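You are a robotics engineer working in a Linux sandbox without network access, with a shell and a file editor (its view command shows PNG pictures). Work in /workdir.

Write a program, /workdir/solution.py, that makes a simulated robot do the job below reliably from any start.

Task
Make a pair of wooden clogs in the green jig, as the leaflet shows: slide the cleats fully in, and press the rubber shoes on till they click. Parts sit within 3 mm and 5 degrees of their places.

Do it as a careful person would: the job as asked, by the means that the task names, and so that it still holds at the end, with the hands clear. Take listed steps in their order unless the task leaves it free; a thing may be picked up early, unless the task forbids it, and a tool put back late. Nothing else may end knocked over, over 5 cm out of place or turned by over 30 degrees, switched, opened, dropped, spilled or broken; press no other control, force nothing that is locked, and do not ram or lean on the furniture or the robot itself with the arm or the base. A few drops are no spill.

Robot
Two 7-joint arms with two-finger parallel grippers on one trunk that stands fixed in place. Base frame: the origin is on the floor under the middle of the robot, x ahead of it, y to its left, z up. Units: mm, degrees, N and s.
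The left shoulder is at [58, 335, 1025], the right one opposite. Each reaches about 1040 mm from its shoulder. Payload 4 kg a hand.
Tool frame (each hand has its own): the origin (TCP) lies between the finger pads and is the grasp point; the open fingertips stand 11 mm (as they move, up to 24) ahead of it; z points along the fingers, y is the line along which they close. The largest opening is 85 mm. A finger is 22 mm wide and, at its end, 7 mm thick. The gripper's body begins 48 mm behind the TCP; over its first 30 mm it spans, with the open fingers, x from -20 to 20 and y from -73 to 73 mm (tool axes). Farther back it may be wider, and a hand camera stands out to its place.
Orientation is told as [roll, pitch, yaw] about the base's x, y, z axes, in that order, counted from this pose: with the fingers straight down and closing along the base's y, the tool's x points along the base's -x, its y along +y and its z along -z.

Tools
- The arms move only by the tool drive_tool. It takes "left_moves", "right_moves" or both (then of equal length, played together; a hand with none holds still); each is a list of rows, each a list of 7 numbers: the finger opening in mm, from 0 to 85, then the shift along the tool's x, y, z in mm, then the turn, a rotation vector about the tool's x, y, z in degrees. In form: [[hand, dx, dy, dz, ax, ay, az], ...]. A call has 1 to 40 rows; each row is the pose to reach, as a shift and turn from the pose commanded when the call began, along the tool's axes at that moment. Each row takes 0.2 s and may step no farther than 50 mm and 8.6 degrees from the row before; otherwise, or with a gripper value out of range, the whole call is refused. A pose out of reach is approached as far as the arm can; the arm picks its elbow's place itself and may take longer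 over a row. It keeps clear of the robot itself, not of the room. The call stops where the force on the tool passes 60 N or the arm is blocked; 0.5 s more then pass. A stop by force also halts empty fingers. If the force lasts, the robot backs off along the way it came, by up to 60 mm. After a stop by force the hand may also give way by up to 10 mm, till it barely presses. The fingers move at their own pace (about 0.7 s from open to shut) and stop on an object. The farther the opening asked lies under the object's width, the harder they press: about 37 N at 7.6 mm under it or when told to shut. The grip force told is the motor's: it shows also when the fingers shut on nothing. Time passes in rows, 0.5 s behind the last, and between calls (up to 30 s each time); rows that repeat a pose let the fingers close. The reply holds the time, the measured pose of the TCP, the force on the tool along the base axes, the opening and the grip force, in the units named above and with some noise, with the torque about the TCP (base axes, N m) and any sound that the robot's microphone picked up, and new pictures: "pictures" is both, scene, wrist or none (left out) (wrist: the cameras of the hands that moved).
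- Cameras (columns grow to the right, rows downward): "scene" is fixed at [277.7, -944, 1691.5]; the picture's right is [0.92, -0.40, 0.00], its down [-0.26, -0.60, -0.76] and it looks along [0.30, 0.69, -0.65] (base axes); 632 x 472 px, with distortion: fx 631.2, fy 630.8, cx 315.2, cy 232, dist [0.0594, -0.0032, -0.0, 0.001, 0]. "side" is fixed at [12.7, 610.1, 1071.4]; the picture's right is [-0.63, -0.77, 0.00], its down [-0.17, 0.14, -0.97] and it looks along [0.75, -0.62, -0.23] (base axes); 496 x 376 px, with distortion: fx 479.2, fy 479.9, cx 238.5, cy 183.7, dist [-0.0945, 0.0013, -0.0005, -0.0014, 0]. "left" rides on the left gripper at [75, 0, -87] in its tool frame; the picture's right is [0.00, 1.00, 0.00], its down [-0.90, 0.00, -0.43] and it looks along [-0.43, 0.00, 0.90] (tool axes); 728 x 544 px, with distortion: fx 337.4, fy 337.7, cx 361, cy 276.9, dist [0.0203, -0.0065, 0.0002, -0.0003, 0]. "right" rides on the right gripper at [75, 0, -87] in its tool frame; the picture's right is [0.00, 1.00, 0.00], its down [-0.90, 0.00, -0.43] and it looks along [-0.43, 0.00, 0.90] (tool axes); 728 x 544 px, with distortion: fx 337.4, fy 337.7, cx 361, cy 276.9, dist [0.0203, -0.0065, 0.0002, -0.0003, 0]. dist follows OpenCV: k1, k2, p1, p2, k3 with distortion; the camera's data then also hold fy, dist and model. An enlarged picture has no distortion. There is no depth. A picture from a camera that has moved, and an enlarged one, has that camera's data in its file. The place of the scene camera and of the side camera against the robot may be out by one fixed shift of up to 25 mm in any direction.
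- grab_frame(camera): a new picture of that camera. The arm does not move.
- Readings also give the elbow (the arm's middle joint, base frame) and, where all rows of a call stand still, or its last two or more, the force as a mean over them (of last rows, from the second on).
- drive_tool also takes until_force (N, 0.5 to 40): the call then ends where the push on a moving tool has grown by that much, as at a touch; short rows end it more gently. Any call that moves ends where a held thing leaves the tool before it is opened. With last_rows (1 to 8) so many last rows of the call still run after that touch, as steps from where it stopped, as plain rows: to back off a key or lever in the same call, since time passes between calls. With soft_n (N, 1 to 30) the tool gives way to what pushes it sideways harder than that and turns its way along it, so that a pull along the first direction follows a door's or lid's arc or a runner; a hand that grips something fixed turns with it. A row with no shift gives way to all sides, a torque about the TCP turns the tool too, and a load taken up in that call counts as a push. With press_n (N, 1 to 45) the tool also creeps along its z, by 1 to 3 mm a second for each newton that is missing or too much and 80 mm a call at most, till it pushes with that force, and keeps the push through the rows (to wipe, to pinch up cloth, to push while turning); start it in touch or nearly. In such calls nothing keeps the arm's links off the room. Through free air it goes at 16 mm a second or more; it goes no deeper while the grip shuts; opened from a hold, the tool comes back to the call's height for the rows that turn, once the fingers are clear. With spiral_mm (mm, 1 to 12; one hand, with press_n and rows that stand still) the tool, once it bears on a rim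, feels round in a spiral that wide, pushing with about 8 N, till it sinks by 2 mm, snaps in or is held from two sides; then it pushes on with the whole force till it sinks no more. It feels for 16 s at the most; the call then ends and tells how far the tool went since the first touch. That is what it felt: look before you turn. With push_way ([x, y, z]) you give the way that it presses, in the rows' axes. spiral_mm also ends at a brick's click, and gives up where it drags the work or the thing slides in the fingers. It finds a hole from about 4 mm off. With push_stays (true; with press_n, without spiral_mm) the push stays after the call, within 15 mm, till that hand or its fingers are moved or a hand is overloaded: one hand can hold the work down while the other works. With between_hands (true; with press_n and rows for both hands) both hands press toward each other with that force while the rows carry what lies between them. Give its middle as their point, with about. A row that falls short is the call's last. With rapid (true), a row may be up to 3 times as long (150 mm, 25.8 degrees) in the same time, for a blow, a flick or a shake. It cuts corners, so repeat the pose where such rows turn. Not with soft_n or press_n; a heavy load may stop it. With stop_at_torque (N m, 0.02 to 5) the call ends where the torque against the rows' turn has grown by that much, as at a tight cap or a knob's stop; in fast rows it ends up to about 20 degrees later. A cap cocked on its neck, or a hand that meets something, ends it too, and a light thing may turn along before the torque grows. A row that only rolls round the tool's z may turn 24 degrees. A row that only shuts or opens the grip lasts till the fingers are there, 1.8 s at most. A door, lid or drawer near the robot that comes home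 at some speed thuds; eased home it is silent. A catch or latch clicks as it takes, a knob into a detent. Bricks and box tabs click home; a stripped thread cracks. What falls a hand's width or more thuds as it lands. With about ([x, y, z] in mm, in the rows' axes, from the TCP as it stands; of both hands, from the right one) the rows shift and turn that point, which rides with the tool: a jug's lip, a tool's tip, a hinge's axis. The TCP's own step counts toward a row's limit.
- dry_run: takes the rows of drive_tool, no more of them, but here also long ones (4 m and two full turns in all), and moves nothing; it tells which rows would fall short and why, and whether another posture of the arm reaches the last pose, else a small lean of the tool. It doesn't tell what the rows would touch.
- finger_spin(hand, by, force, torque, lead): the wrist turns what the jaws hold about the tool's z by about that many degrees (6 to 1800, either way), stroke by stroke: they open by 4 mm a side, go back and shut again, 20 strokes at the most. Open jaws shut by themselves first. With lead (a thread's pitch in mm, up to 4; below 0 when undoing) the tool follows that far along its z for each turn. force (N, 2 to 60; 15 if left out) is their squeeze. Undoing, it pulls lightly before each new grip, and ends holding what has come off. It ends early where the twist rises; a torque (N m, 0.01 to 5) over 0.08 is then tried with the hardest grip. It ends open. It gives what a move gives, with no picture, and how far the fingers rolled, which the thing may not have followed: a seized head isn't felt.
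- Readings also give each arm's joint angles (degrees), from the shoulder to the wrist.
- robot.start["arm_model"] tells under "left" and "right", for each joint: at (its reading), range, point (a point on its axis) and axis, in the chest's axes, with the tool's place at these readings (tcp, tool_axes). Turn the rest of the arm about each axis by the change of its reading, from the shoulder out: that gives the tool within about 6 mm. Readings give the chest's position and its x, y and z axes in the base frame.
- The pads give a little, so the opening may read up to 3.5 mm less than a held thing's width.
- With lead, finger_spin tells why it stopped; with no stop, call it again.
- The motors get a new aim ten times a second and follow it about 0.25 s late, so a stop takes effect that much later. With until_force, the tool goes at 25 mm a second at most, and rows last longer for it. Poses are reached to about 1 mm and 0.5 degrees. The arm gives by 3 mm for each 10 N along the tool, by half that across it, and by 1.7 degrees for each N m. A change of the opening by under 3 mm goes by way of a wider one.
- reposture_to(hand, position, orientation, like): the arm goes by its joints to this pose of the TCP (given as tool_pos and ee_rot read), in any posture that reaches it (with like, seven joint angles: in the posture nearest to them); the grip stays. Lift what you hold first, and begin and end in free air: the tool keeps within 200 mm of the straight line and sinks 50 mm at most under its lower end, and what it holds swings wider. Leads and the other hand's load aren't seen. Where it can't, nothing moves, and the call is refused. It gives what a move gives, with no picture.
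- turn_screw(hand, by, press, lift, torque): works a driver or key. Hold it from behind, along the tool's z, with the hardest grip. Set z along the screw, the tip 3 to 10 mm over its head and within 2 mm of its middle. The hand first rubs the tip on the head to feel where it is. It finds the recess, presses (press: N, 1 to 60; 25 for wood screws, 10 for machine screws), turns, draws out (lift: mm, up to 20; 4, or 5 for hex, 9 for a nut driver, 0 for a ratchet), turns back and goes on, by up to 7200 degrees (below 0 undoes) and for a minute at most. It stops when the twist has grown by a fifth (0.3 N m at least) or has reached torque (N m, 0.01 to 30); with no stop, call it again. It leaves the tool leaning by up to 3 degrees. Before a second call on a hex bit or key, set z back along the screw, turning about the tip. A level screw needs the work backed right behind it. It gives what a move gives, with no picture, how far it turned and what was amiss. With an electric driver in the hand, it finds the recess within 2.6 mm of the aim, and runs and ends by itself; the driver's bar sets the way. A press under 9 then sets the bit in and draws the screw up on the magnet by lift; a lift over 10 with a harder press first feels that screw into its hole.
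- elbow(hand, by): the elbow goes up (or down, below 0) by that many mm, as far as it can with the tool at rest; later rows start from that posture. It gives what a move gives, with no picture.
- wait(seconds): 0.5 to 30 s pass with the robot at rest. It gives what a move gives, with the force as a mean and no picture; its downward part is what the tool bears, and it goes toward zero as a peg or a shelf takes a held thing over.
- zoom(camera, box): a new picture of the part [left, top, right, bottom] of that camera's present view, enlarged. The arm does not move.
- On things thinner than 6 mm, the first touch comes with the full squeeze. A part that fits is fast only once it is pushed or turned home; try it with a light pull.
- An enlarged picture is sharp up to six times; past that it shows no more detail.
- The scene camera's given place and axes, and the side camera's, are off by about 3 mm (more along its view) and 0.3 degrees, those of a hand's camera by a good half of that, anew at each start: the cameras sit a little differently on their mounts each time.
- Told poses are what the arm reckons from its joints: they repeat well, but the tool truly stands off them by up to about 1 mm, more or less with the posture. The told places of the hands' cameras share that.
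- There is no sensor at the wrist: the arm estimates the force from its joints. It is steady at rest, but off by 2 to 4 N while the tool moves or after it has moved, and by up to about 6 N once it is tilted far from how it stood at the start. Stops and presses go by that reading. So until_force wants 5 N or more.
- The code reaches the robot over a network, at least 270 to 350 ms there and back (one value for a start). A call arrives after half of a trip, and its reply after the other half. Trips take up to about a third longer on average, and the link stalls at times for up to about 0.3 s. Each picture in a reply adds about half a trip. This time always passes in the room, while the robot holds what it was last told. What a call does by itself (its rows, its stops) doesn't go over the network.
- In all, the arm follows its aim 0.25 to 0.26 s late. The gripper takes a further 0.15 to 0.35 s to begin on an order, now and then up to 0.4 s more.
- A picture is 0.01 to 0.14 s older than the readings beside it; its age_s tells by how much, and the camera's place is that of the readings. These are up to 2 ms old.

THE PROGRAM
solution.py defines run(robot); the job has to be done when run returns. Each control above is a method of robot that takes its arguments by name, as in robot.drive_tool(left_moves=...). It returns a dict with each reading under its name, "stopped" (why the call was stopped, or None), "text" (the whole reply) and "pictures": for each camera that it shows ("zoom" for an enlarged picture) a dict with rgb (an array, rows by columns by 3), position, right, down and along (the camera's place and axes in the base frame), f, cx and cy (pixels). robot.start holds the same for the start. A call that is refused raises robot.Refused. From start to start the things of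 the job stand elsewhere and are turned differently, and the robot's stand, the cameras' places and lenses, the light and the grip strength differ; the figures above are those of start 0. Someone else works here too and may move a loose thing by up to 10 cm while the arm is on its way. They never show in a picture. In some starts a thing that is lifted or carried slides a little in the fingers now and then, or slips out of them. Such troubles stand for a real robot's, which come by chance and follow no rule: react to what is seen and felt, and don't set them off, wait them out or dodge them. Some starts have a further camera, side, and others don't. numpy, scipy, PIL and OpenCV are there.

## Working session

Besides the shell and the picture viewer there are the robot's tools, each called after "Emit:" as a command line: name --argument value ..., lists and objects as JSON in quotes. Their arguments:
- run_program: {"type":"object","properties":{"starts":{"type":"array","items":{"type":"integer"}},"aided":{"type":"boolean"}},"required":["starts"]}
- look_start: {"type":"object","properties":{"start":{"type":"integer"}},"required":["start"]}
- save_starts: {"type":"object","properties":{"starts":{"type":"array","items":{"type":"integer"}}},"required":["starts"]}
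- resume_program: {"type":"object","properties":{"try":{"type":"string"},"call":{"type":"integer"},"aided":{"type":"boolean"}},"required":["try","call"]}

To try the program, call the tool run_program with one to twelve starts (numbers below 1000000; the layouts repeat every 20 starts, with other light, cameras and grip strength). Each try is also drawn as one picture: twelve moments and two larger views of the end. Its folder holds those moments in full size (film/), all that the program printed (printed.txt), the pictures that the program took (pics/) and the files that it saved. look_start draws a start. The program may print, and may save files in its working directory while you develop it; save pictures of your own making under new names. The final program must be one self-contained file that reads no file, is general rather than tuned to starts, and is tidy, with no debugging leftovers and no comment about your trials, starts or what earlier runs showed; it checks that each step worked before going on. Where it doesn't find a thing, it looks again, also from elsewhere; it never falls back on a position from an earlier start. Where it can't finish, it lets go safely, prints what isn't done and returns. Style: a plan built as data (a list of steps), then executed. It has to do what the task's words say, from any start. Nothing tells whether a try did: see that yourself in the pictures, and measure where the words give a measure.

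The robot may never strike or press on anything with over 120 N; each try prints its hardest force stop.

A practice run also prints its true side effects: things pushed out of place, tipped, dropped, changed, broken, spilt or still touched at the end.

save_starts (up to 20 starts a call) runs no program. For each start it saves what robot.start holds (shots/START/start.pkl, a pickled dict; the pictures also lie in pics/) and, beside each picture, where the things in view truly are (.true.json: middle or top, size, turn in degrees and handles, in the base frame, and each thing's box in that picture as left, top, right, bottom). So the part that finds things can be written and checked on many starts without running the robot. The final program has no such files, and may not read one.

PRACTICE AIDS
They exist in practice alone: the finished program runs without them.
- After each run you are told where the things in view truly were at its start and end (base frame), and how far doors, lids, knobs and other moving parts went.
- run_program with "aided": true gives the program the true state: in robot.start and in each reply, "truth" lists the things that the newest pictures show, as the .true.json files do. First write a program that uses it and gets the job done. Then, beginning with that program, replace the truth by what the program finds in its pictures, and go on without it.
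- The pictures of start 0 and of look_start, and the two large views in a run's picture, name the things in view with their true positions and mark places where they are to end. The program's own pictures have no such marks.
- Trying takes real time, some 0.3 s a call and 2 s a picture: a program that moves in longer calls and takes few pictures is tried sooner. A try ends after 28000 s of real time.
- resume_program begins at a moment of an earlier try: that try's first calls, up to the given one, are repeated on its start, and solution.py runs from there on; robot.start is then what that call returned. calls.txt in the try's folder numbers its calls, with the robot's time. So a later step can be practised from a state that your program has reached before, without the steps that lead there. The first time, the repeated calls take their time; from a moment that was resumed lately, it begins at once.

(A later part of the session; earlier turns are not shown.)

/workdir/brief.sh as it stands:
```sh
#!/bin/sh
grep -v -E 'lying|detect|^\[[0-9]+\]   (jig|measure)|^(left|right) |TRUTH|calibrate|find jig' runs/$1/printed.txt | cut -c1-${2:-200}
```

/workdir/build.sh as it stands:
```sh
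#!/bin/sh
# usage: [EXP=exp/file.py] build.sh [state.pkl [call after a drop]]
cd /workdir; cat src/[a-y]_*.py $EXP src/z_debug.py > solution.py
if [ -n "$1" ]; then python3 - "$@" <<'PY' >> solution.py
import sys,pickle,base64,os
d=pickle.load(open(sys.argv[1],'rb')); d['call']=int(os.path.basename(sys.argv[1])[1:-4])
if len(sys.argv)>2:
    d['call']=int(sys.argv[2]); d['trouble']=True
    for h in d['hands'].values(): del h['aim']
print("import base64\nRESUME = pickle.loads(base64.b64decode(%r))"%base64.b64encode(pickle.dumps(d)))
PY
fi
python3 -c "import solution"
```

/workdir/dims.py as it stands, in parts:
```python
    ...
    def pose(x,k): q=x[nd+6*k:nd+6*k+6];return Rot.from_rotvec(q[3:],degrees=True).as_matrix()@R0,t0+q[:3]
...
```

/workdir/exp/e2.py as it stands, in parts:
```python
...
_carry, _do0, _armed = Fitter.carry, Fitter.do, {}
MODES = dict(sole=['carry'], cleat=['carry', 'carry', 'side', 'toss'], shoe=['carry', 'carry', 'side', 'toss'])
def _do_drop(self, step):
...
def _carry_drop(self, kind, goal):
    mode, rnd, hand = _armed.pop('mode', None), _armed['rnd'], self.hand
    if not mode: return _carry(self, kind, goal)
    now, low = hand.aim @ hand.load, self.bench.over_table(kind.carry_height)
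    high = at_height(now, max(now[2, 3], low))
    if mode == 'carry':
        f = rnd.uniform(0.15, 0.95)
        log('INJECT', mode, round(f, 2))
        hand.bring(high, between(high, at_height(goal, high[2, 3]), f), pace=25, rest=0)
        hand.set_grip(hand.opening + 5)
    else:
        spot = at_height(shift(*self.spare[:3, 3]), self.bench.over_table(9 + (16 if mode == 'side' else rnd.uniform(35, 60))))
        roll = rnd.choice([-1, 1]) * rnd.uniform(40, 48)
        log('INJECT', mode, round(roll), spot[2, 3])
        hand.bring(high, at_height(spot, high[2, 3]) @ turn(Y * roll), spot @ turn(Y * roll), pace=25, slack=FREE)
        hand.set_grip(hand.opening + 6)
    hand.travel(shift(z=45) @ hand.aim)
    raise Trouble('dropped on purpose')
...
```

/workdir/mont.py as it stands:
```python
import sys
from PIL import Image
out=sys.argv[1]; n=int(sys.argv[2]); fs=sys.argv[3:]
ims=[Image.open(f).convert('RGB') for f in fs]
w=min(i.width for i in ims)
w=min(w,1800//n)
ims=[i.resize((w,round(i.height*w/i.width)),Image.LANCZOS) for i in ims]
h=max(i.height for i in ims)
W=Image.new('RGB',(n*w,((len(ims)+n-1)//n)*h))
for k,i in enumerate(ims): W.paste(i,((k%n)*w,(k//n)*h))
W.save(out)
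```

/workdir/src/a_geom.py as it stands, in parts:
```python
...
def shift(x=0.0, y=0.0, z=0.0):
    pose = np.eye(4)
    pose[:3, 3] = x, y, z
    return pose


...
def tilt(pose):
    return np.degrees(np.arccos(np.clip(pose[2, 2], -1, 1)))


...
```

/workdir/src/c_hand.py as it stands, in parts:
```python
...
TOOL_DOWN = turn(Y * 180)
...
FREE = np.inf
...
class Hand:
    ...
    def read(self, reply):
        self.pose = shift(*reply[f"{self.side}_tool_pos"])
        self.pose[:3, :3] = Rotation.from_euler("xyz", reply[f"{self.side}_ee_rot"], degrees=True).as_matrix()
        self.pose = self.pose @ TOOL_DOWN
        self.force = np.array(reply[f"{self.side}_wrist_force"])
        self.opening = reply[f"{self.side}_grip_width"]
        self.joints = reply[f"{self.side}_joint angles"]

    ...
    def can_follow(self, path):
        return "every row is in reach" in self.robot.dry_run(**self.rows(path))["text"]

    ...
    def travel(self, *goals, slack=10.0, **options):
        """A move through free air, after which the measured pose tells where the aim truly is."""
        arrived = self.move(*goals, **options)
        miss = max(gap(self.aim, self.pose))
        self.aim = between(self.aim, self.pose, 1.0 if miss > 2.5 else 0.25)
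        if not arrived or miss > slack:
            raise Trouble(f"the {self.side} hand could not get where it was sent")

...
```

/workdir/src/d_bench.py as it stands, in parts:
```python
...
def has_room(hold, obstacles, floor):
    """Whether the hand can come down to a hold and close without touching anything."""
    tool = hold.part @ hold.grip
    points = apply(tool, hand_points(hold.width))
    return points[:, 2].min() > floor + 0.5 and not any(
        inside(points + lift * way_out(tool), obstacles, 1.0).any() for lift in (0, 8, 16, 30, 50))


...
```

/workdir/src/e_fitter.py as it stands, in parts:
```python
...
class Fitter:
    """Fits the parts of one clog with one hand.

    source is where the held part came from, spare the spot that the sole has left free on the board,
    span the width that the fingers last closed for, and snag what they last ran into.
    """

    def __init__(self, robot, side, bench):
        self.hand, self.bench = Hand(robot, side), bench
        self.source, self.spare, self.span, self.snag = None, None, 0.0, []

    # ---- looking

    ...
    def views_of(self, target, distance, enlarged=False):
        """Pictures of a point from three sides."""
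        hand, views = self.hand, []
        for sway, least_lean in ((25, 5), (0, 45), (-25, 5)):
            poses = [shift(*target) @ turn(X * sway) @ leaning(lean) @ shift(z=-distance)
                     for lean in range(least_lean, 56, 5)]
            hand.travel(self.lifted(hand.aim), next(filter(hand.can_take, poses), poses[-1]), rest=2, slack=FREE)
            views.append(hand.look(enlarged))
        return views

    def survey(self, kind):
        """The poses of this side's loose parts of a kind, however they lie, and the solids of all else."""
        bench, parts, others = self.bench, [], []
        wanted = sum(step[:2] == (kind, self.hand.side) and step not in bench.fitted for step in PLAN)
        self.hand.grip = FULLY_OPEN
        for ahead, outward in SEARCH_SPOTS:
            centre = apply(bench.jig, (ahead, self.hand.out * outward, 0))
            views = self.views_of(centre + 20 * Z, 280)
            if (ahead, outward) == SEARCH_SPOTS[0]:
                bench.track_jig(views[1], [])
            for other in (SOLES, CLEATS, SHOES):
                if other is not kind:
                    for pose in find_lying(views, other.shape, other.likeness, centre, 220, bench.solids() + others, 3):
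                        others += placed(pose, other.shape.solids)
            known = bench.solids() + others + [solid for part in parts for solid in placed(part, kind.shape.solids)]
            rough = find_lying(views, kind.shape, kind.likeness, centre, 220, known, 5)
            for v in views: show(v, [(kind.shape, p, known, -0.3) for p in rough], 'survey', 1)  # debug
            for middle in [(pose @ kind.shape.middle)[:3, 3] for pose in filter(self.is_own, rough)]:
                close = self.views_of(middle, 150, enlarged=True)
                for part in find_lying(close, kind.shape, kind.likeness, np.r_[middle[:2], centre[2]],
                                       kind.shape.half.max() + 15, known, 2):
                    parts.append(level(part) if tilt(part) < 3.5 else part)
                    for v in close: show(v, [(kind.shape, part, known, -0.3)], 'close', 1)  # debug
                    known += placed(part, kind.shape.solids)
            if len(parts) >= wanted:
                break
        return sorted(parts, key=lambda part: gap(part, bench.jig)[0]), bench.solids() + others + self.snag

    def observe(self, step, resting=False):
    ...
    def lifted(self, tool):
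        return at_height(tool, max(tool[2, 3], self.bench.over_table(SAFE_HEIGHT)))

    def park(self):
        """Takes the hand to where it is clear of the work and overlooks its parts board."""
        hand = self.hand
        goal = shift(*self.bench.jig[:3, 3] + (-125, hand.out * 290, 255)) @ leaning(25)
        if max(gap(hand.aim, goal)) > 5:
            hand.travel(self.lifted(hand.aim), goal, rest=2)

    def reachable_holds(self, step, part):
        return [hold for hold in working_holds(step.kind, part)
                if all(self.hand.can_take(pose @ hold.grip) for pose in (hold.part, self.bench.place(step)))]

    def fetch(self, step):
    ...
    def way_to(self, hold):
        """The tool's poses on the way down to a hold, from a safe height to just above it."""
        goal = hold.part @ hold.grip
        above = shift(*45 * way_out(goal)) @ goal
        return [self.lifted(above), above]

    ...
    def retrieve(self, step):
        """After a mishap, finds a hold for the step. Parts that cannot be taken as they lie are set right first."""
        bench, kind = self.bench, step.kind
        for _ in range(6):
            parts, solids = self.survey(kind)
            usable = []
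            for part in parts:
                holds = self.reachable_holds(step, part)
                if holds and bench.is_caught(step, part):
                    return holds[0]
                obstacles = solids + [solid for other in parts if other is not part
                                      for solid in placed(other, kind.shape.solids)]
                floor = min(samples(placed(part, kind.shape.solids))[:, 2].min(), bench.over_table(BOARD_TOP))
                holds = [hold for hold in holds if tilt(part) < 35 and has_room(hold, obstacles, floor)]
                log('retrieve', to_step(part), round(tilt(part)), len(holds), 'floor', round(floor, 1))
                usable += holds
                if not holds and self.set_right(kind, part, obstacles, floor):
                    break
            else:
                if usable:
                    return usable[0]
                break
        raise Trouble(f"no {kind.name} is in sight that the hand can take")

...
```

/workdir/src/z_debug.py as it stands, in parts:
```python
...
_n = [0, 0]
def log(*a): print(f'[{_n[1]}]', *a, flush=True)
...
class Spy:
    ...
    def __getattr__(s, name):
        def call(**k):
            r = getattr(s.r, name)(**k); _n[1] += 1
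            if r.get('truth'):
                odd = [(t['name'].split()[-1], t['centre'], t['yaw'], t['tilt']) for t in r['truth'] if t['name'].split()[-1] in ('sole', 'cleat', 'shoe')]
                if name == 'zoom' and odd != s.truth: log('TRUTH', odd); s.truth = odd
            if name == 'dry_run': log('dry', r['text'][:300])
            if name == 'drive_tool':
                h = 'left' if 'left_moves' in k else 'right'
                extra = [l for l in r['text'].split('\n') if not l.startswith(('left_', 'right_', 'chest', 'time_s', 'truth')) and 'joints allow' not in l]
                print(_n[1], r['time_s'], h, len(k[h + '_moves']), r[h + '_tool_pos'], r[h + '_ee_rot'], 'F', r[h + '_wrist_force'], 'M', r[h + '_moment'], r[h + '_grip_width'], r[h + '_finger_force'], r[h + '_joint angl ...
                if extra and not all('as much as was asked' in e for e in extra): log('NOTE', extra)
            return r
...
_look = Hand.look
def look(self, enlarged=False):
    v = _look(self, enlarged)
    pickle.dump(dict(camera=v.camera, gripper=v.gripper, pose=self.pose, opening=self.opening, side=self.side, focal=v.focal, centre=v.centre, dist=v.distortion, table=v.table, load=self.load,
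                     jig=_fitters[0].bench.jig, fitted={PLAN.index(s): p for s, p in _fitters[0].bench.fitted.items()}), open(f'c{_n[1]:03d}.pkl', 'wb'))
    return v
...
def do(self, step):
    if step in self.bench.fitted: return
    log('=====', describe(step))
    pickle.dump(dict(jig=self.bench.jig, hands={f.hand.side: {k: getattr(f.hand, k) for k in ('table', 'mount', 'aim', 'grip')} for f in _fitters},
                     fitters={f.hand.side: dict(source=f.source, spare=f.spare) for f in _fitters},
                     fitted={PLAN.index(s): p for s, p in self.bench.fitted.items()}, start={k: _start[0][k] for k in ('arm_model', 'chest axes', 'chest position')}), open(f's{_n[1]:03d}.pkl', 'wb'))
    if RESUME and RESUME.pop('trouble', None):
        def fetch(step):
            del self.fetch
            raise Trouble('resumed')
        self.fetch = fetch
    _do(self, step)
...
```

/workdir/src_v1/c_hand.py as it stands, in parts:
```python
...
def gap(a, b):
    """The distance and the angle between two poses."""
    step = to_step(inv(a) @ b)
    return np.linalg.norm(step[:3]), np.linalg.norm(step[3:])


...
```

```bash
cd /workdir && ./brief.sh 018_start111 | head -90; cat kin.py | head -60
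```

```text
[14] ===== right sole
[21] take 56.2 55.6 [ 0.87 -0.1  -0.48  0.17  0.    0.11] lean 15
[21] INJECT carry 0.66
[24] TROUBLE dropped on purpose
[36] retrieve [ 717.43 -174.51  762.95    0.22   35.2  -174.9 ] 23 0 floor 747.2
[36] set right 27 holds
[37] dry every row is in reach
[37] plan pick z [-0.01  0.39 -0.92] y [ 0.03 -0.92 -0.39] width 70.0 put z [-0.01 -0.   -1.  ] top [0. 0. 1.] [ 736.15 -355.95  747.25]
[40] take 69.8 70.0 [-0.01  0.06  0.32 -0.05  0.01  0.03] lean 23
[43] set down [-0.32 -0.58  1.64 -0.   -0.12 -0.11] [-2.2 -1.  -0.4]
[58] retrieve [ 736.09 -355.82  749.08   -0.     -0.   -179.17] 0 11 floor 748.1
[61] take 56.2 55.6 [ 0.07  0.53 -0.01  0.12  0.1  -0.07] lean 15
[64]   in hand [ 0.18 -0.04 -0.48 -0.11  0.01 -0.11] 0.88 197
[70] push -0.5 [ 0.28 -0.56 13.98] [-0.5  0.6 -2.3]
[71] down [ 0.18 -0.63  0.78] [-1.2 -0.9  4.2]
[75] ACCEPT? [ 0.36 -0.43  0.71  0.24] 1.4
[76] ===== left sole
[83] take 56.2 55.6 [ 0.47  0.36 -0.67  0.01 -0.   -0.03] lean 15
[83] INJECT carry 0.78
[86] TROUBLE dropped on purpose
[98] retrieve [702.02  86.78 773.68   0.     0.   178.41] 0 11 floor 748.4
[101] take 56.2 55.6 [-0.56 -0.1  -0.07  0.1  -0.2   0.01] lean 15
[104]   in hand [-0.25  0.01 -0.06 -0.14  0.01 -0.03] 0.9 195
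[106] push -0.5 [-0.31 -0.15 14.03] [-0.5 -0.1  0. ]
[107] down [-0.2  -0.09  0.83] [-0.7  1.1  4.1]
[111] ACCEPT? [-0.16 -0.28  0.67  0.27] 1.4
[112] ===== left near cleat
[119] take 69.8 70.0 [-0.53  0.17 -0.19  0.08  0.1   0.06] lean 15
[119] INJECT carry 0.5
[122] TROUBLE dropped on purpose
[146] retrieve [620.9  167.64 756.71  18.8  -88.33  19.06] 90 0 floor 748.1
[146] set right 81 holds
[147] dry every row is in reach
[147] plan pick z [ 0.79  0.35 -0.5 ] y [ 0.41 -0.91  0.  ] width 70.0 put z [-0.27 -0.41 -0.87] top [0. 0. 1.] [636.79 303.47 747.96]
[150] take 69.8 70.0 [-0.19  0.39 -0.19  0.04  0.    0.22] lean 60
[153] set down [-0.48  0.03  3.53 -0.    0.05  0.13] [0.5 0.4 1. ]
[180] retrieve [648.4  194.5  748.89   0.     0.   176.71] 0 11 floor 748.6
[180] retrieve [635.99 302.83 748.07   0.     0.    56.49] 0 11 floor 748.1
[183] take 69.8 70.0 [ 0.85  0.1  -0.51 -0.05  0.1  -0.19] lean 15
[186]   in hand [ 0.17 -0.02 -0.26 -0.01 -0.   -0.04] 0.83 246
[188] down [ 0.7  73.62  0.03] [-1.1  0.   5.4]
[190]   in hand [ 0.03  0.02  0.08  0.03 -0.   -0.02] 0.8 246
[190]   resting [ 0.14  0.05  0.3   0.07 -0.04 -0.04] 0.7 246
[190] ready [ 0.21 74.22  0.12] [ 1.1 -0.9  2.6]
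[191] push 65 [ 0.18 64.88 -0.1 ] [0.1 1.1 3.5]
[192] push 57 [ 0.04 56.38 -0.02] [-1.3  0.   2.6]
[193] push 4 [-0.15  3.64 -0.1 ] [-1.4 -0.1  4.1]
[194] push -4 [-0.49 -0.39 -0.01] [0.8 4.3 3.6]
[198] ACCEPT? [-0.72 -0.49  0.18  0.94] 1.4
[199] ===== left far cleat
[201] NOTE ['left hand out of reach, approached as far as the arm can: row 7 (row 7: joint 7 at its end (1 is at the shoulder); short by 9.0 mm and 5.0 degrees)']
[201] TROUBLE the left hand could not get where it was sent
[225] retrieve [636.17 302.71 749.33   0.     0.    56.49] 0 10 floor 748.3
[226] NOTE ['left hand out of reach, approached as far as the arm can: row 9 (row 9: joint 7 at its end (1 is at the shoulder); short by 4.0 mm and 3.0 degrees)']
[226] TROUBLE the left hand could not get where it was sent
[244] retrieve [635.94 302.87 749.02   0.     0.    56.4 ] 0 10 floor 748.2
[245] NOTE ['left hand out of reach, approached as far as the arm can: row 9 (row 9: joint 7 at its end (1 is at the shoulder); short by 3.0 mm and 3.0 degrees)']
[245] TROUBLE the left hand could not get where it was sent
[257] retrieve [636.06 302.44 748.69   0.     0.    56.43] 0 10 floor 748.2
[258] NOTE ['left hand out of reach, approached as far as the arm can: row 9 (row 9: joint 7 at its end (1 is at the shoulder); short by 3.0 mm and 3.0 degrees)']
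[258] TROUBLE the left hand could not get where it was sent
[270] retrieve [636.12 302.5  749.35   0.     0.    56.4 ] 0 10 floor 748.2
[271] NOTE ['left hand out of reach, approached as far as the arm can: row 9 (row 9: joint 7 at its end (1 is at the shoulder); short by 3.0 mm and 3.0 degrees)']
[271] TROUBLE the left hand could not get where it was sent
[283] retrieve [636.14 302.62 749.22   0.     0.    56.44] 0 10 floor 748.4
[284] NOTE ['left hand out of reach, approached as far as the arm can: row 9 (row 9: joint 7 at its end (1 is at the shoulder); short by 4.0 mm and 3.0 degrees)']
[284] TROUBLE the left hand could not get where it was sent
[302] retrieve [635.97 302.75 748.71   0.     0.    56.46] 0 10 floor 748.2
[303] NOTE ['left hand out of reach, approached as far as the arm can: row 9 (row 9: joint 7 at its end (1 is at the shoulder); short by 3.0 mm and 3.0 degrees)']
[303] TROUBLE the left hand could not get where it was sent
[315] retrieve [635.96 302.77 749.15   0.     0.    56.42] 0 10 floor 748.5
[316] NOTE ['left hand out of reach, approached as far as the arm can: row 9 (row 9: joint 7 at its end (1 is at the shoulder); short by 3.0 mm and 3.0 degrees)']
[316] TROUBLE the left hand could not get where it was sent
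[334] retrieve [635.95 302.67 749.11   0.     0.    56.44] 0 10 floor 748.5
[335] NOTE ['left hand out of reach, approached as far as the arm can: row 9 (row 9: joint 7 at its end (1 is at the shoulder); short by 3.0 mm and 3.0 degrees)']
[335] TROUBLE the left hand could not get where it was sent
[347] retrieve [635.9  302.65 749.11   0.     0.    56.45] 0 10 floor 748.9
[348] NOTE ['left hand out of reach, approached as far as the arm can: row 9 (row 9: joint 7 at its end (1 is at the shoulder); short by 3.0 mm and 3.0 degrees)']
[348] TROUBLE the left hand could not get where it was sent
[366] retrieve [635.96 302.68 749.01   0.     0.    56.47] 0 10 floor 748.3
[367] NOTE ['left hand out of reach, approached as far as the arm can: row 9 (row 9: joint 7 at its end (1 is at the shoulder); short by 3.0 mm and 3.0 degrees)']
[367] TROUBLE the left hand could not get where it was sent
[379] retrieve [635.92 302.56 749.66   0.     0.    56.45] 0 10 floor 748.5
[380] NOTE ['left hand out of reach, approached as far as the arm can: row 9 (row 9: joint 7 at its end (1 is at the shoulder); short by 3.0 mm and 3.0 degrees)']
[380] TROUBLE the left hand could not get where it was sent
Giving up: the left hand could not get where it was sent
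Not done: left far cleat, right near cleat, right far cleat, right near shoe, right far shoe, left near shoe, left far shoe
import numpy as np,pickle
from scipy.spatial.transform import Rotation as Rot
from scipy.optimize import least_squares
from lib0 import ori
st=pickle.load(open('shots/0/start.pkl','rb'))
def fk(side,q):
    m=st['arm_model'][side]
    R=np.eye(3);t=np.zeros(3)
    for a,p,d in zip(m['axis'],m['point'],np.array(q)-m['at']):
        r=Rot.from_rotvec(np.array(a)*np.radians(d)).as_matrix();p=np.array(p)
        t=t+R@(p-r@p);R=R@r
    return R@m['tcp']+t+np.array([0,0,1024.8]),R@np.array(m['tool_axes']).T
def ik(side,p,R,q0=None):
    m=st['arm_model'][side];q0=np.array(m['at'] if q0 is None else q0)
    rg=np.array(m['range'])
    def f(q):
        pp,RR=fk(side,q)
        return np.r_[pp-p,5*Rot.from_matrix(RR.T@R).as_rotvec(degrees=True),.003*(q-q0)]
    s=least_squares(f,np.clip(q0,rg[:,0]+1,rg[:,1]-1),bounds=(rg[:,0],rg[:,1]))
    return s.x.round(),np.linalg.norm(s.fun[:6]).round(1)
def reach(side,p,R):
    w=np.array(p)-309.5*R[:,2]
    return np.linalg.norm(w-[59,335 if side=='left' else -335,1024.8])
```

```bash
cd /workdir && python3 - <<'E'
p='src/c_hand.py'; s=open(p).read()
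s=s.replace('''    def look(self, enlarged=False):''','''    def reposture(self, pose, joints):
        """Goes to a pose by the joints, in the posture nearest to the given one."""
        angles = Rotation.from_matrix((pose @ TOOL_DOWN)[:3, :3]).as_euler("xyz", degrees=True)
        with suppress(self.robot.Refused):
            self.read(self.robot.reposture_to(hand=self.side, position=pose[:3, 3].tolist(),
                                              orientation=angles.tolist(), like=joints))
            self.aim = self.pose
        log('reposture', self.joints, gap(self.pose, pose))

    def look(self, enlarged=False):''')
s=s.replace('''self.joints = reply[f"{self.side}_joint angles"]''','''self.joints = list(reply[f"{self.side}_joint angles"])''')
open(p,'w').write(s)
p='src/e_fitter.py'; s=open(p).read()
s=s.replace('''        if max(gap(hand.aim, goal)) > 5:
            hand.travel(self.lifted(hand.aim), goal, rest=2)
''','''        if max(gap(hand.aim, goal)) > 5:
            hand.travel(self.lifted(hand.aim), goal, rest=2, slack=FREE)
        # After unusual moves the wrist may have turned over, which leaves its joints little room.
        self.posture = self.posture or hand.joints
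        if abs(np.subtract(hand.joints, self.posture))[4:].max() > 60:
            hand.reposture(goal, self.posture)
''')
s=s.replace('''    span the width that the fingers last closed for, and snag what they last ran into.''','''    span the width that the fingers last closed for, snag what they last ran into, and posture the
    arm's joint angles when it was first parked.''')
s=s.replace("self.source, self.spare, self.span, self.snag = None, None, 0.0, []","self.source, self.spare, self.span, self.snag, self.posture = None, None, 0.0, [], None")
s=s.replace('''            if len(parts) >= wanted:
                break
        return sorted''','''            if len(parts) >= wanted:
                break
        self.park()
        return sorted''')
s=s.replace('''                holds = [hold for hold in holds if tilt(part) < 35 and has_room(hold, obstacles, floor)]
''','''                holds = [hold for hold in holds if tilt(part) < 35 and has_room(hold, obstacles, floor)][:1]
                holds = [hold for hold in holds if self.hand.can_follow(self.way_to(hold))]
''')
s=s.replace("for sway, least_lean in ((25, 5), (0, 45), (-25, 5)):","for sway, least_lean in ((25, -5), (0, 45), (-25, -5)):")
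open(p,'w').write(s)
p='src/z_debug.py'; s=open(p).read()
s=s.replace("dict(source=f.source, spare=f.spare)","dict(source=f.source, spare=f.spare, posture=f.posture)")
s=s.replace("            if name == 'dry_run': log('dry', r['text'][:300])\n","            if name == 'dry_run' and 'every row' not in r['text']: log('dry', r['text'][:300])\n            if name == 'reposture_to': log('repo', r['text'].replace(chr(10), ' | ')[:200], r['time_s'])\n")
s=s.replace("            r = getattr(s.r, name)(**k); _n[1] += 1\n","            _n[1] += 1\n            try: r = getattr(s.r, name)(**k)\n            except s.Refused as e:\n                log('REFUSED', name, e); raise\n")
open(p,'w').write(s)
p='exp/e2.py'; s=open(p).read()
s=s.replace("hand.travel(shift(z=45) @ hand.aim)","hand.travel(shift(z=45) @ hand.aim, slack=FREE)")
s=s.replace("MODES = dict(sole=['carry'],","MODES = dict(sole=[None, 'carry'],")
open(p,'w').write(s)
E
EXP=exp/e2.py ./build.sh; grep -c . runs/018_start110/calls.txt
```

```text
428
```

Emit:
run_program --starts '[110,111]' --aided true

```text
start 110: the program ran to its end; ended at 601 s after 190 calls; force stops 0; side effects: none; picture: runs/019_start110/film.png
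truly, at the start (base frame, mm): clog sole middle [724.0, 337.0, 757.0], turned -85.0 degrees; dovetailed cleat middle [638.0, 222.0, 765.0], turned -85.0 degrees; dovetailed cleat middle [700.0, 227.0, 765.0], turned -85.0 degrees; clog sole middle [702.0, -398.0, 757.0], turned -86.0 degrees; dovetailed cleat middle [599.0, -297.0, 765.0], turned -86.0 degrees; dovetailed cleat middle [662.0, -292.0, 765.0], turned -86.0 degrees; rubber shoe middle [763.0, 232.0, 755.0], turned -85.0 degrees; rubber shoe middle [826.0, 237.0, 755.0], turned -85.0 degrees; rubber shoe middle [725.0, -288.0, 755.0], turned -86.0 degrees; rubber shoe middle [787.0, -283.0, 755.0], turned -86.0 degrees; parts board middle [728.0, 279.0, 744.0], turned -85.0 degrees
truly, at the end (base frame, mm): clog sole middle [724.0, 337.0, 757.0], turned -85.0 degrees; dovetailed cleat middle [638.0, 222.0, 765.0], turned -85.0 degrees; dovetailed cleat middle [700.0, 227.0, 765.0], turned -85.0 degrees; clog sole middle [705.0, -192.0, 753.0], turned -94.0 degrees; dovetailed cleat middle [599.0, -297.0, 765.0], turned -86.0 degrees; dovetailed cleat middle [662.0, -292.0, 765.0], turned -86.0 degrees; rubber shoe middle [763.0, 232.0, 755.0], turned -85.0 degrees; rubber shoe middle [826.0, 237.0, 755.0], turned -85.0 degrees; rubber shoe middle [725.0, -288.0, 755.0], turned -86.0 degrees; rubber shoe middle [787.0, -283.0, 755.0], turned -86.0 degrees; parts board middle [697.0, -340.0, 744.0], turned -86.0 degrees; parts board middle [728.0, 279.0, 744.0], turned -85.0 degrees; clog jig middle [707.0, -20.0, 763.0], turned -90.0 degrees
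  752.35] top [-0.01  0.1   0.99] 1.0 649 649 False True
[169]   lying [ 694.36 -187.78  791.8 ] top [ 0.71  0.18 -0.68] 0.16 93 -59 False True
[171] repo time_s: 548.2 | left_tool_pos: [582.2, 270.0, 992.7] | left_ee_rot: [0.1, 24.9, -179.9] | left_wrist_force: [-0.1, 0.6, 1.2] | left_moment: [0.05, 0.05, -0.28] | left_grip_width: 85.1 | left_finger_fo 548.2
[171] reposture [-37.7, 26.3, -57.0, 102.0, 40.3, 43.5, -37.0] (np.float64(0.5319663148417393), np.float64(0.32237950306172686))
[171] retrieve [ 705.2  -193.13  744.39   -1.31    9.16  175.48] 6 0 floor 739.5
[171] set right 0 holds
right sole: no sole is in sight that the hand can take
[171] TROUBLE no sole is in sight that the hand can take
[177]   jig [707.19 -20.95 738.96  -0.08  -0.2    0.  ] 0.98 469
[177]   lying [ 598.96 -297.61  764.16] top [ 0.01 -0.   -1.  ] 0.96 414 390 False True
[177]   lying [ 661.36 -292.75  764.78] top [ 0. -0. -1.] 0.94 369 333 False True
[177]   lying [ 660.1  -272.86  769.42] top [-0.06  0.96  0.28] 0.51 288 10 True True
[177]   lying [ 786.41 -283.05  757.24] top [ 0.03 -0.01 -1.  ] 0.94 468 430 False True
[177]   lying [ 724.24 -287.76  756.78] top [ 0.05  0.   -1.  ] 0.92 426 346 False True
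[177]   lying [ 786.41 -283.05  757.24] top [ 0.03 -0.01 -1.  ] 0.94 468 430 True True
[177]   lying [ 704.94 -192.76  753.35] top [-0.01  0.1   0.99] 1.0 651 651 False True
[177]   lying [879.52 -51.52 793.39] top [ 0.43 -0.08 -0.9 ] 0.32 73 -27 False False
[177]   lying [884.45 -28.63 781.11] top [0.8  0.43 0.41] 0.5 57 -7 False True
[177]   lying [ 876.93 -219.6   777.79] top [ 0.8  -0.01  0.6 ] 0.8 173 97 False True
[177]   lying [ 527.3  -339.41  772.99] top [ 0.85 -0.01 -0.53] 0.41 86 -10 False True
[183]   lying [ 704.53 -193.12  752.49] top [-0.01  0.11  0.99] 1.0 651 651 False True
[183]   lying [ 694.24 -187.4   791.87] top [ 0.71  0.21 -0.67] 0.2 94 -46 False True
[189]   lying [ 918.57 -189.45  782.93] top [ 0.12  0.05 -0.99] 0.34 116 6 False False
[189]   lying [ 950.2  -193.29  824.23] top [ 0.77 -0.04  0.63] 0.35 184 -72 False False
[190] retrieve [ 704.6  -194.01  744.54   -1.1     9.71  175.43] 6 0 floor 739.6
[190] set right 0 holds
right sole: no sole is in sight that the hand can take
[190] TROUBLE no sole is in sight that the hand can take
Giving up: no sole is in sight that the hand can take
Not done: right sole, left sole, left near cleat, left far cleat, right near cleat, right far cleat, right near shoe, right far shoe, left near shoe, left far shoe

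start 111: the program ran to its end; ended at 2157 s after 805 calls; force stops 0; side effects: none; picture: runs/019_start111/film.png
truly, at the start (base frame, mm): clog sole middle [687.0, 300.0, 757.0], turned -93.0 degrees; dovetailed cleat middle [586.0, 198.0, 765.0], turned -93.0 degrees; dovetailed cleat middle [649.0, 194.0, 765.0], turned -93.0 degrees; clog sole middle [736.0, -356.0, 757.0], turned -89.0 degrees; dovetailed cleat middle [639.0, -249.0, 765.0], turned -89.0 degrees; dovetailed cleat middle [702.0, -248.0, 765.0], turned -89.0 degrees; rubber shoe middle [712.0, 191.0, 755.0], turned -93.0 degrees; rubber shoe middle [774.0, 187.0, 755.0], turned -93.0 degrees; rubber shoe middle [765.0, -247.0, 755.0], turned -89.0 degrees; rubber shoe middle [828.0, -246.0, 755.0], turned -89.0 degrees; parts board middle [684.0, 242.0, 744.0], turned -93.0 degrees
truly, at the end (base frame, mm): clog sole middle [707.0, 27.0, 772.0], turned -90.0 degrees; dovetailed cleat middle [753.0, 27.0, 790.0], turned 90.0 degrees; dovetailed cleat middle [661.0, 27.0, 790.0], turned -90.0 degrees; clog sole middle [706.0, -68.0, 772.0], turned -90.0 degrees; dovetailed cleat middle [753.0, -67.0, 790.0], turned -90.0 degrees; dovetailed cleat middle [661.0, -67.0, 790.0], turned -90.0 degrees; rubber shoe middle [753.0, 27.0, 805.0], turned -89.0 degrees; rubber shoe middle [661.0, 27.0, 805.0], turned -90.0 degrees; rubber shoe middle [661.0, -67.0, 805.0], turned -90.0 degrees; rubber shoe middle [753.0, -67.0, 805.0], turned -90.0 degrees; parts board middle [684.0, 242.0, 744.0], turned -93.0 degrees; parts board middle [735.0, -298.0, 744.0], turned -89.0 degrees; clog jig middle [707.0, -20.0, 763.0], turned -90.0 degrees
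1 -0.9]
[778]   jig [707.2  -20.82 739.31  -0.03  -0.06  -0.01] 0.99 349
[778]   lying [552.46  31.42 774.9 ] top [-0.92 -0.17 -0.35] 0.23 109 -43 False True
[778]   lying [889.    -2.28 769.75] top [-0.65  0.07 -0.76] 0.56 263 73 False True
[778]   lying [707.75  25.71 777.16] top [-0.05  0.2   0.98] 0.67 290 100 True True
[778]   lying [753.19  26.8  789.98] top [0.01 0.02 1.  ] 0.95 260 234 True True
[778]   lying [686.69 300.61 755.35] top [ 0.05 -0.   -1.  ] 0.98 411 403 False True
[778]   lying [661.37  26.22 803.63] top [ 0.03 -0.    1.  ] 0.98 248 242 True True
[778]   lying [686.69 300.58 755.36] top [ 0.05 -0.   -1.  ] 0.98 411 403 True True
[778]   lying [752.78 -43.61 805.47] top [ 0.04  0.12 -0.99] 0.73 281 145 True True
[778]   lying [660.96 -47.46 803.51] top [-0.01 -0.01 -1.  ] 0.55 303 145 True True
[780] TRUTH [('sole', [707.0, 27.0, 772.0], -90.0, 0), ('cleat', [753.0, 27.0, 790.0], 90.0, 0), ('cleat', [661.0, 27.0, 790.0], -90.0, 0), ('sole', [706.0, -68.0, 772.0], -90.0, 0), ('cleat', [753.0, -67.0, 790.0], -90.0, 0), ('cleat', [661.0, -67.0, 790.0], -90.0, 0), ('shoe', [687.0, 301.0, 755.0], -93.0, 0), ('shoe', [661.0, 27.0, 805.0], -90.0, 0), ('shoe', [661.0, -67.0, 805.0], -90.0, 0), ('shoe', [753.0, -67.0, 805.0], -90.0, 0)]
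[784]   lying [686.44 300.8  755.91] top [-0.01 -0.    1.  ] 0.97 453 437 False True
[784]   lying [687.61 300.41 761.58] top [ 0.01 -0.6  -0.8 ] 0.35 594 -78 True True
[786] repo time_s: 2119.2 | left_tool_pos: [581.7, 269.2, 993.5] | left_ee_rot: [0.1, 24.9, 179.8] | left_wrist_force: [0.0, -0.4, 0.5] | left_moment: [-0.1, 0.09, 0.1] | left_grip_width: 85.0 | left_finger_forc 2119.2
[786] reposture [54.0, 25.7, 64.6, 103.9, -36.8, 43.6, 25.7] (np.float64(0.9513993840433923), np.float64(0.2772599304425521))
[787] retrieve [686.5  300.8  749.41   0.     0.   177.  ] 0 1 floor 748.3
[790] take 75.7 76.0 [ 0.81 -0.75 -1.01  0.09  0.1  -0.29] lean 18
[793]   in hand [-0.62  0.03 -1.3  -0.09  0.   -0.31] 0.84 141
[793]   jig [706.9  -20.18 738.86   0.01   0.06   0.02] 0.86 214
[793]   measure cleat [46.18 47.12 34.85  0.   -0.01  0.57] 0.9 180
[798] ready [ 0.31  0.06 11.13] [0.3 0.4 1. ]
[799] NOTE ['heard: snap']
[799] press [ 0.36  0.02 -0.96] [-1.2 -0.7  1.9] True
[800] press [ 0.25  0.03 -1.24] [0.1 0.7 9.2] True
[804]   jig [706.91 -20.35 739.08  -0.02   0.04   0.12] 0.9 204
[804]   measure shoe [46.46 47.1  58.07  0.03 -1.44  0.53] 1.0 141
[804] ACCEPT? [ 0.27 -0.02 -0.98  1.44] 1.4
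Both clogs are finished.
```

```bash
cd /workdir; ./brief.sh 019_start111 170 | grep -v -E 'push|down|in hand|resting|ready|press|repo |snap'; ./brief.sh 019_start110 170 | head -24; python3 mont.py /tmp/m.png 3 $(ls runs/019_start110/v*close.jpg | head -3)
```

```text
[14] ===== right sole
[21] take 56.2 55.6 [ 0.21  0.19 -0.28  0.07  0.1   0.11] lean 15
[27] TROUBLE the sole rests on a stop
[29]   turned? [-0.38  0.05  0.06  0.04  2.31  0.02] 0.92 195
[33] TROUBLE the sole rests on a stop
[35]   turned? [ 0.3  -0.06  0.23 -0.07 -2.37 -0.06] 0.87 197
[40] TROUBLE the sole rests on a stop
[59] retrieve [ 736.92 -355.49  749.23   -0.     -0.   -179.1 ] 0 1 floor 747.5
[62] take 56.2 55.6 [-0.33 -0.15  0.25 -0.13 -0.    0.1 ] lean 15
[78] ACCEPT? [ 0.05 -0.39  0.62  0.14] 1.4
[79] ===== left sole
[86] take 56.2 55.6 [ 0.35 -0.28 -0.55 -0.15  0.   -0.2 ] lean 15
[95] ACCEPT? [ 0.37 -0.49  0.56  0.06] 1.4
[96] ===== left near cleat
[103] take 69.8 70.0 [ 0.14 -0.02 -0.67  0.11 -0.   -0.03] lean 15
[103] INJECT carry 0.56
[106] TROUBLE dropped on purpose
[126] reposture [54.5, 26.0, 65.4, 103.8, -37.0, 43.8, 25.4] (np.float64(0.4548916955034974), np.float64(0.22360677504512844))
[127] retrieve [642.58 168.62 749.04   0.     0.   152.14] 0 1 floor 748.0
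[128] retrieve [585.52 198.23 748.93   0.     0.   176.69] 0 1 floor 748.0
[131] take 69.8 70.0 [ 0.79  0.81 -0.27  0.06  0.    0.14] lean 15
[147] ACCEPT? [0.11 0.2  0.35 0.15] 1.4
[148] ===== left far cleat
[155] take 69.8 70.0 [ 0.08  0.99 -0.48  0.1   0.2  -0.01] lean 18
[155] INJECT toss -48 808.0114421568027
[158] TROUBLE dropped on purpose
[167] NOTE ['left hand out of reach, approached as far as the arm can: row 10 (row 10: joint 4 at its end (1 is at the shoulder); short by 5.0 mm and 2.0 degrees)']
[172] reposture [54.1, 25.7, 64.7, 103.8, -36.7, 43.6, 25.8] (np.float64(0.6762449752941556), np.float64(0.3162277298936446))
[172] retrieve [582.5  303.79 757.51 114.23 -24.84 113.28] 90 0 floor 748.4
[172] set right 210 holds
[173] plan pick z [ 0.1   0.24 -0.97] y [ 0.91 -0.42 -0.01] width 32.0 put z [-0.01 -0.26 -0.97] top [-1.    0.06  0.  ] [702.92 299.79 756.24]
[176] take 32.0 32.0 [-0.32  0.52 -0.44 -0.18  0.2  -0.07] lean 15
[195] retrieve [ 702.98  298.59  756.81 -125.67    3.45  125.76] 90 0 floor 748.2
[195] set right 273 holds
[196] plan pick z [ 0.86 -0.05 -0.5 ] y [-0.05 -1.    0.  ] width 70.0 put z [-0.27 -0.42 -0.87] top [0. 0. 1.] [637.03 303.6  748.24]
[199] take 69.8 70.0 [ 0.59 -0.07 -0.28  0.14  0.2   0.07] lean 60
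[225] reposture [54.4, 25.8, 65.1, 104.1, -37.2, 43.3, 26.1] (np.float64(0.41510438498682933), np.float64(0.28284264067555526))
[226] retrieve [636.64 303.73 749.03   0.     0.    56.99] 0 1 floor 747.9
[229] take 69.8 70.0 [-0.06 -0.49 -0.09  0.1  -0.   -0.01] lean 18
[249] ACCEPT? [0.04 0.21 0.06 0.69] 1.4
[250] ===== right near cleat
[257] take 69.8 70.0 [ 0.2   0.29 -0.52  0.03 -0.   -0.12] lean 15
[257] INJECT carry 0.81
[260] TROUBLE dropped on purpose
[280] reposture [-37.3, 26.2, -56.5, 101.9, 40.1, 43.4, -36.7] (np.float64(0.46482320969288937), np.float64(0.2269713304544888))
[280] retrieve [ 667.55 -169.45  775.8  -124.7    24.73  -82.5 ] 109 0 floor 739.8
[280] set right 30 holds
[281] plan pick z [ 0.25  0.54 -0.8 ] y [ 0.01 -0.83 -0.56] width 70.0 put z [ 0.01 -0.61 -0.79] top [ 0.02 -1.    0.  ] [ 685.88 -340.65  755.1 ]
[284] take 69.8 70.0 [ 0.07 -0.18 -1.15  0.03 -0.07 -0.11] lean 37
[310] reposture [-37.2, 26.5, -56.9, 101.6, 40.6, 44.1, -37.2] (np.float64(0.26231696117356607), np.float64(0.1414213472624316))
[311] retrieve [ 702.9  -249.85  749.33    0.      0.      1.54] 0 1 floor 747.5
[311] retrieve [ 685.13 -342.58  757.05   70.03  -68.41   70.29] 90 0 floor 747.5
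[311] set right 276 holds
[312] plan pick z [-0.01  0.5  -0.87] y [-1.   -0.02  0.  ] width 70.0 put z [ 0.86  0.01 -0.5 ] top [0. 0. 1.] [ 736.13 -355.85  747.1 ]
[315] take 69.8 70.0 [-0.68 -0.07 -1.1   0.1   0.2  -0.17] lean 30
[341] reposture [-37.2, 26.3, -56.4, 101.7, 39.6, 43.5, -36.1] (np.float64(0.47262711180187356), np.float64(0.31622772989364456))
[342] retrieve [ 702.56 -250.05  749.11    0.      0.      1.28] 0 1 floor 747.3
[343] retrieve [ 736.59 -356.41  748.37    0.      0.      0.98] 0 1 floor 747.3
[346] take 69.8 70.0 [ 0.69  0.81  0.19 -0.35 -0.    0.18] lean 15
[362] ACCEPT? [-0.59 -0.17 -0.03  0.52] 1.4
[363] ===== right far cleat
[370] take 69.8 70.0 [ 0.72 -0.02 -0.13  0.06  0.1  -0.22] lean 15
[370] INJECT toss 42 803.7810962386999
[371] NOTE ['right hand out of reach, approached as far as the arm can: row 8 (row 8: joint 4 at its end (1 is at the shoulder); short by 6.0 mm and 8.0 degrees)']
[373] NOTE ['right hand out of reach, approached as far as the arm can: row 2 (row 2: joint 4 at its end (1 is at the shoulder); short by 23.0 mm and 0.0 degrees)']
[373] TROUBLE dropped on purpose
[387] retrieve [ 733.65 -343.49  749.05    0.      0.      1.01] 0 1 floor 747.4
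[390] take 69.8 70.0 [ 0.26 -0.23 -0.4  -0.13  0.1   0.11] lean 15
[406] ACCEPT? [-1.56  0.33 -0.21  1.76] 1.4
[407] ===== right near shoe
[414] take 75.7 76.0 [ 0.6  -0.04 -0.6  -0.15 -0.    0.15] lean 18
[414] INJECT carry 0.87
[417] TROUBLE dropped on purpose
[437] reposture [-37.9, 26.6, -57.3, 101.7, 40.2, 43.7, -36.4] (np.float64(0.6970997014618298), np.float64(0.30000000000001))
[437] retrieve [ 695.99  -91.35  792.84 -179.83    6.69    0.14] 180 0 floor 747.9
[437] set right 12 holds
[438] plan pick z [ 0.26 -0.02 -0.97] y [-0.07 -1.   -0.  ] width 76.0 put z [ 0.26  0.   -0.97] top [ 0.  0. -1.] [ 736.13 -355.85  760.1 ]
[441] take 75.7 76.0 [ 0.27  0.44  0.1  -0.08  0.1   0.12] lean 15
[467] reposture [-37.0, 26.5, -56.8, 101.6, 40.8, 44.0, -37.3] (np.float64(0.2553037980266948), np.float64(0.2236067750451221))
[468] retrieve [ 766.09 -247.7   749.35   -0.     -0.   -178.91] 0 1 floor 747.7
[468] retrieve [ 736.79 -355.87  762.86  179.76    1.88    1.76] 179 0 floor 747.7
[468] set right 104 holds
[469] plan pick z [ 0.87  0.02 -0.5 ] y [ 0.02 -1.    0.  ] width 76.0 put z [ 0.01 -0.52 -0.86] top [ 0.02 -1.    0.  ] [ 686.03 -350.15  758.1 ]
[472] take 75.7 76.0 [-0.01 -0.37 -0.16  0.11  0.2   0.15] lean 60
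[498] reposture [-36.5, 26.0, -55.7, 101.8, 39.8, 43.6, -36.7] (np.float64(0.7097094445352433), np.float64(0.28284264067556636))
[499] retrieve [ 765.15 -247.43  749.67   -0.     -0.   -178.89] 0 1 floor 747.1
[499] retrieve [ 686.12 -350.93  760.09   70.56  -69.23   69.5 ] 91 0 floor 747.1
[499] set right 338 holds
[500] plan pick z [-0.01  0.5  -0.87] y [-1.   -0.02  0.  ] width 76.0 put z [ 0.87  0.01 -0.49] top [0. 0. 1.] [ 736.13 -355.85  747.1 ]
[503] take 75.7 76.0 [-0.95 -1.45 -2.78  0.36 -0.   -0.07] lean 30
[529] reposture [-37.5, 26.4, -56.9, 101.9, 40.3, 43.4, -36.5] (np.float64(0.34392811286939806), np.float64(0.27737400970940534))
[530] retrieve [ 765.51 -247.63  749.12   -0.     -0.   -178.92] 0 1 floor 747.6
[531] retrieve [ 737.12 -356.46  749.32   -0.     -0.   -178.86] 0 1 floor 747.6
[534] take 75.7 76.0 [-0.13  1.02 -0.28 -0.05 -0.    0.18] lean 15
[545] ACCEPT? [ 0.02 -0.04 -1.28  1.66] 1.4
[546] ===== right far shoe
[553] take 75.7 76.0 [ 0.34  0.04  0.36  0.04 -0.   -0.13] lean 15
[553] INJECT toss 47 797.9674553349919
[554] NOTE ['right hand out of reach, approached as far as the arm can: row 9 (row 9: joint 4 at its end (1 is at the shoulder); short by 3.0 mm and 7.0 degrees)']
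[556] NOTE ['right hand out of reach, approached as far as the arm can: row 2 (row 2: joint 4 at its end (1 is at the shoulder); short by 23.0 mm and 0.0 degrees)']
[556] TROUBLE dropped on purpose
[569] retrieve [ 698.49 -358.19  761.85   -6.36  179.13    0.18] 179 0 floor 747.3
[569] set right 184 holds
[570] plan pick z [ 0.86  0.06 -0.5 ] y [ 0.07 -1.   -0.  ] width 76.0 put z [ 0.01 -0.51 -0.86] top [ 0.02 -1.    0.  ] [ 686.03 -350.15  758.1 ]
[573] take 75.7 76.0 [ 0.26  0.05 -0.3   0.01  0.1   0.01] lean 60
[593] reposture [-37.1, 26.3, -56.6, 101.6, 40.0, 43.9, -36.5] (np.float64(0.20677234551444948), np.float64(0.1414213472624358))
[593] retrieve [ 685.71 -349.95  759.67   70.35  -69.31   69.94] 91 0 floor 747.9
[593] set right 322 holds
[594] plan pick z [-0.01  0.5  -0.87] y [-1.   -0.02 -0.  ] width 76.0 put z [ 0.87  0.01 -0.49] top [0. 0. 1.] [ 736.13 -355.85  747.1 ]
[597] take 75.7 76.0 [-0.46 -0.14 -0.44  0.11  0.2  -0.13] lean 30
[617] reposture [-37.1, 26.0, -56.2, 102.1, 39.9, 43.2, -36.6] (np.float64(0.7886404349089227), np.float64(0.14142134726243208))
[618] retrieve [ 736.32 -356.86  749.02   -0.     -0.   -179.53] 0 1 floor 747.0
[621] take 75.7 76.0 [-0.1   0.71 -0.37 -0.24 -0.    0.16] lean 15
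[631] ACCEPT? [ 0.1  -0.09 -1.1   1.07] 1.4
[632] ===== left near shoe
[639] take 75.7 76.0 [ 0.08 -0.15  0.07 -0.03 -0.2   0.1 ] lean 15
[639] INJECT toss 44 795.625908490182
[640] NOTE ['left hand out of reach, approached as far as the arm can: row 9 (row 9: joint 4 at its end (1 is at the shoulder); short by 5.0 mm and 2.0 degrees)']
[642] NOTE ['left hand out of reach, approached as far as the arm can: row 2 (row 2: joint 4, 6 at its end (1 is at the shoulder); short by 12.0 mm and 1.0 degrees)']
[642] TROUBLE dropped on purpose
[662] retrieve [774.6  187.12 749.02   0.     0.    -3.32] 0 1 floor 748.3
[662] retrieve [657.39 263.82 762.07  -7.99 179.11   0.23] 179 0 floor 748.3
[662] set right 172 holds
[663] plan pick z [ 0.86  0.08 -0.5 ] y [ 0.09 -1.   -0.  ] width 76.0 put z [-0.28 -0.43 -0.86] top [-0.55 -0.84  0.  ] [640.6  309.04 759.24]
[666] take 75.7 76.0 [ 0.02 -0.03 -0.29  0.12 -0.1  -0.14] lean 60
[692] reposture [54.2, 26.0, 65.3, 103.7, -37.6, 44.0, 26.3] (np.float64(0.5970939428651213), np.float64(0.3605550008177892))
[693] retrieve [774.49 187.07 748.96   0.     0.    -3.33] 0 1 floor 748.3
[693] retrieve [639.82 308.95 759.95  44.63 -82.58  44.11] 91 0 floor 748.3
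[693] set right 249 holds
[694] plan pick z [ 0.47  0.72 -0.5 ] y [ 0.84 -0.55  0.  ] width 76.0 put z [-0.28 -0.43 -0.86] top [0. 0. 1.] [637.03 303.6  748.24]
[697] take 75.7 76.0 [ 1.4   0.13  0.16 -0.07  0.4  -0.19] lean 60
[723] reposture [54.7, 25.9, 65.3, 104.0, -36.9, 43.5, 25.6] (np.float64(0.5035138752334573), np.float64(0.20000000000000404))
[724] retrieve [774.41 187.19 748.48   0.     0.    -3.15] 0 1 floor 747.9
[725] retrieve [637.3  304.99 748.77   0.     0.    56.47] 0 1 floor 747.9
[728] take 75.7 76.0 [ 0.65  0.61 -0.32 -0.01  0.2   0.05] lean 15
[738] ACCEPT? [-0.03 -0.14 -0.84  1.52] 1.4
[739] ===== left far shoe
[746] take 75.7 76.0 [ 0.7   0.21 -0.11 -0.07  0.   -0.09] lean 18
[746] INJECT carry 0.56
[749] TROUBLE dropped on purpose
[762] retrieve [683.95 142.91 756.19 -16.6   45.3   37.83] 47 0 floor 748.1
[762] set right 9 holds
[763] plan pick z [ 0. -0. -1.] y [ 0.65 -0.76  0.  ] width 76.0 put z [ 0.73 -0.04 -0.68] top [0. 0. 1.] [686.95 300.72 748.24]
[766] take 75.7 76.0 [ 0.52  0.18 -0.4   0.03 -0.2   0.19] lean 0
[786] reposture [54.0, 25.7, 64.6, 103.9, -36.8, 43.6, 25.7] (np.float64(0.9513993840433923), np.float64(0.2772599304425521))
[787] retrieve [686.5  300.8  749.41   0.     0.   177.  ] 0 1 floor 748.3
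[790] take 75.7 76.0 [ 0.81 -0.75 -1.01  0.09  0.1  -0.29] lean 18
[804] ACCEPT? [ 0.27 -0.02 -0.98  1.44] 1.4
Both clogs are finished.
[14] ===== right sole
[21] take 56.0 55.6 [ 0.4  -0.18 -0.19 -0.14 -0.1   0.15] lean 15
[21] INJECT carry 0.64
[24] TROUBLE dropped on purpose
[37] retrieve [ 704.55 -194.05  744.8    -1.2     9.28  175.43] 6 0 floor 739.9
[37] set right 0 holds
[37] TROUBLE no sole is in sight that the hand can take
[51] repo time_s: 146.2 | left_tool_pos: [582.2, 270.1, 992.7] | left_ee_rot: [0.1, 24.9, -179.9] | left_wrist_force: [-0.7, 1.0, 0.3] | left_moment: [-0.04, -0.09, -0.24
[51] reposture [-37.0, 26.3, -56.5, 101.6, 40.0, 44.0, -36.8] (np.float64(0.711733644388955), np.float64(0.2704782797037171))
[51] retrieve [ 705.03 -193.3   744.33   -1.13    9.32  175.46] 6 0 floor 739.5
[51] set right 0 holds
[51] TROUBLE no sole is in sight that the hand can take
[70] retrieve [ 704.48 -193.85  744.82   -1.12    9.66  175.44] 6 0 floor 739.8
[70] set right 0 holds
[70] TROUBLE no sole is in sight that the hand can take
[84] repo time_s: 250.6 | left_tool_pos: [582.2, 270.0, 992.7] | left_ee_rot: [0.1, 24.9, -179.9] | left_wrist_force: [0.0, -0.2, 1.0] | left_moment: [0.12, 0.02, -0.16] 
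[84] reposture [-37.0, 26.0, -56.3, 102.1, 40.5, 43.5, -37.1] (np.float64(0.4695057802289012), np.float64(0.2908529051467683))
[84] retrieve [ 704.84 -193.55  745.13   -1.16    9.43  175.37] 6 0 floor 740.2
[84] set right 0 holds
[84] TROUBLE no sole is in sight that the hand can take
[97] retrieve [ 704.59 -194.14  744.69   -1.18    9.53  175.39] 6 0 floor 739.7
[97] set right 0 holds
[97] TROUBLE no sole is in sight that the hand can take
[111] repo time_s: 346.9 | left_tool_pos: [582.2, 270.1, 992.7] | left_ee_rot: [0.1, 24.9, -179.9] | left_wrist_force: [1.0, 1.1, 0.8] | left_moment: [0.13, 0.22, -0.23] 
```

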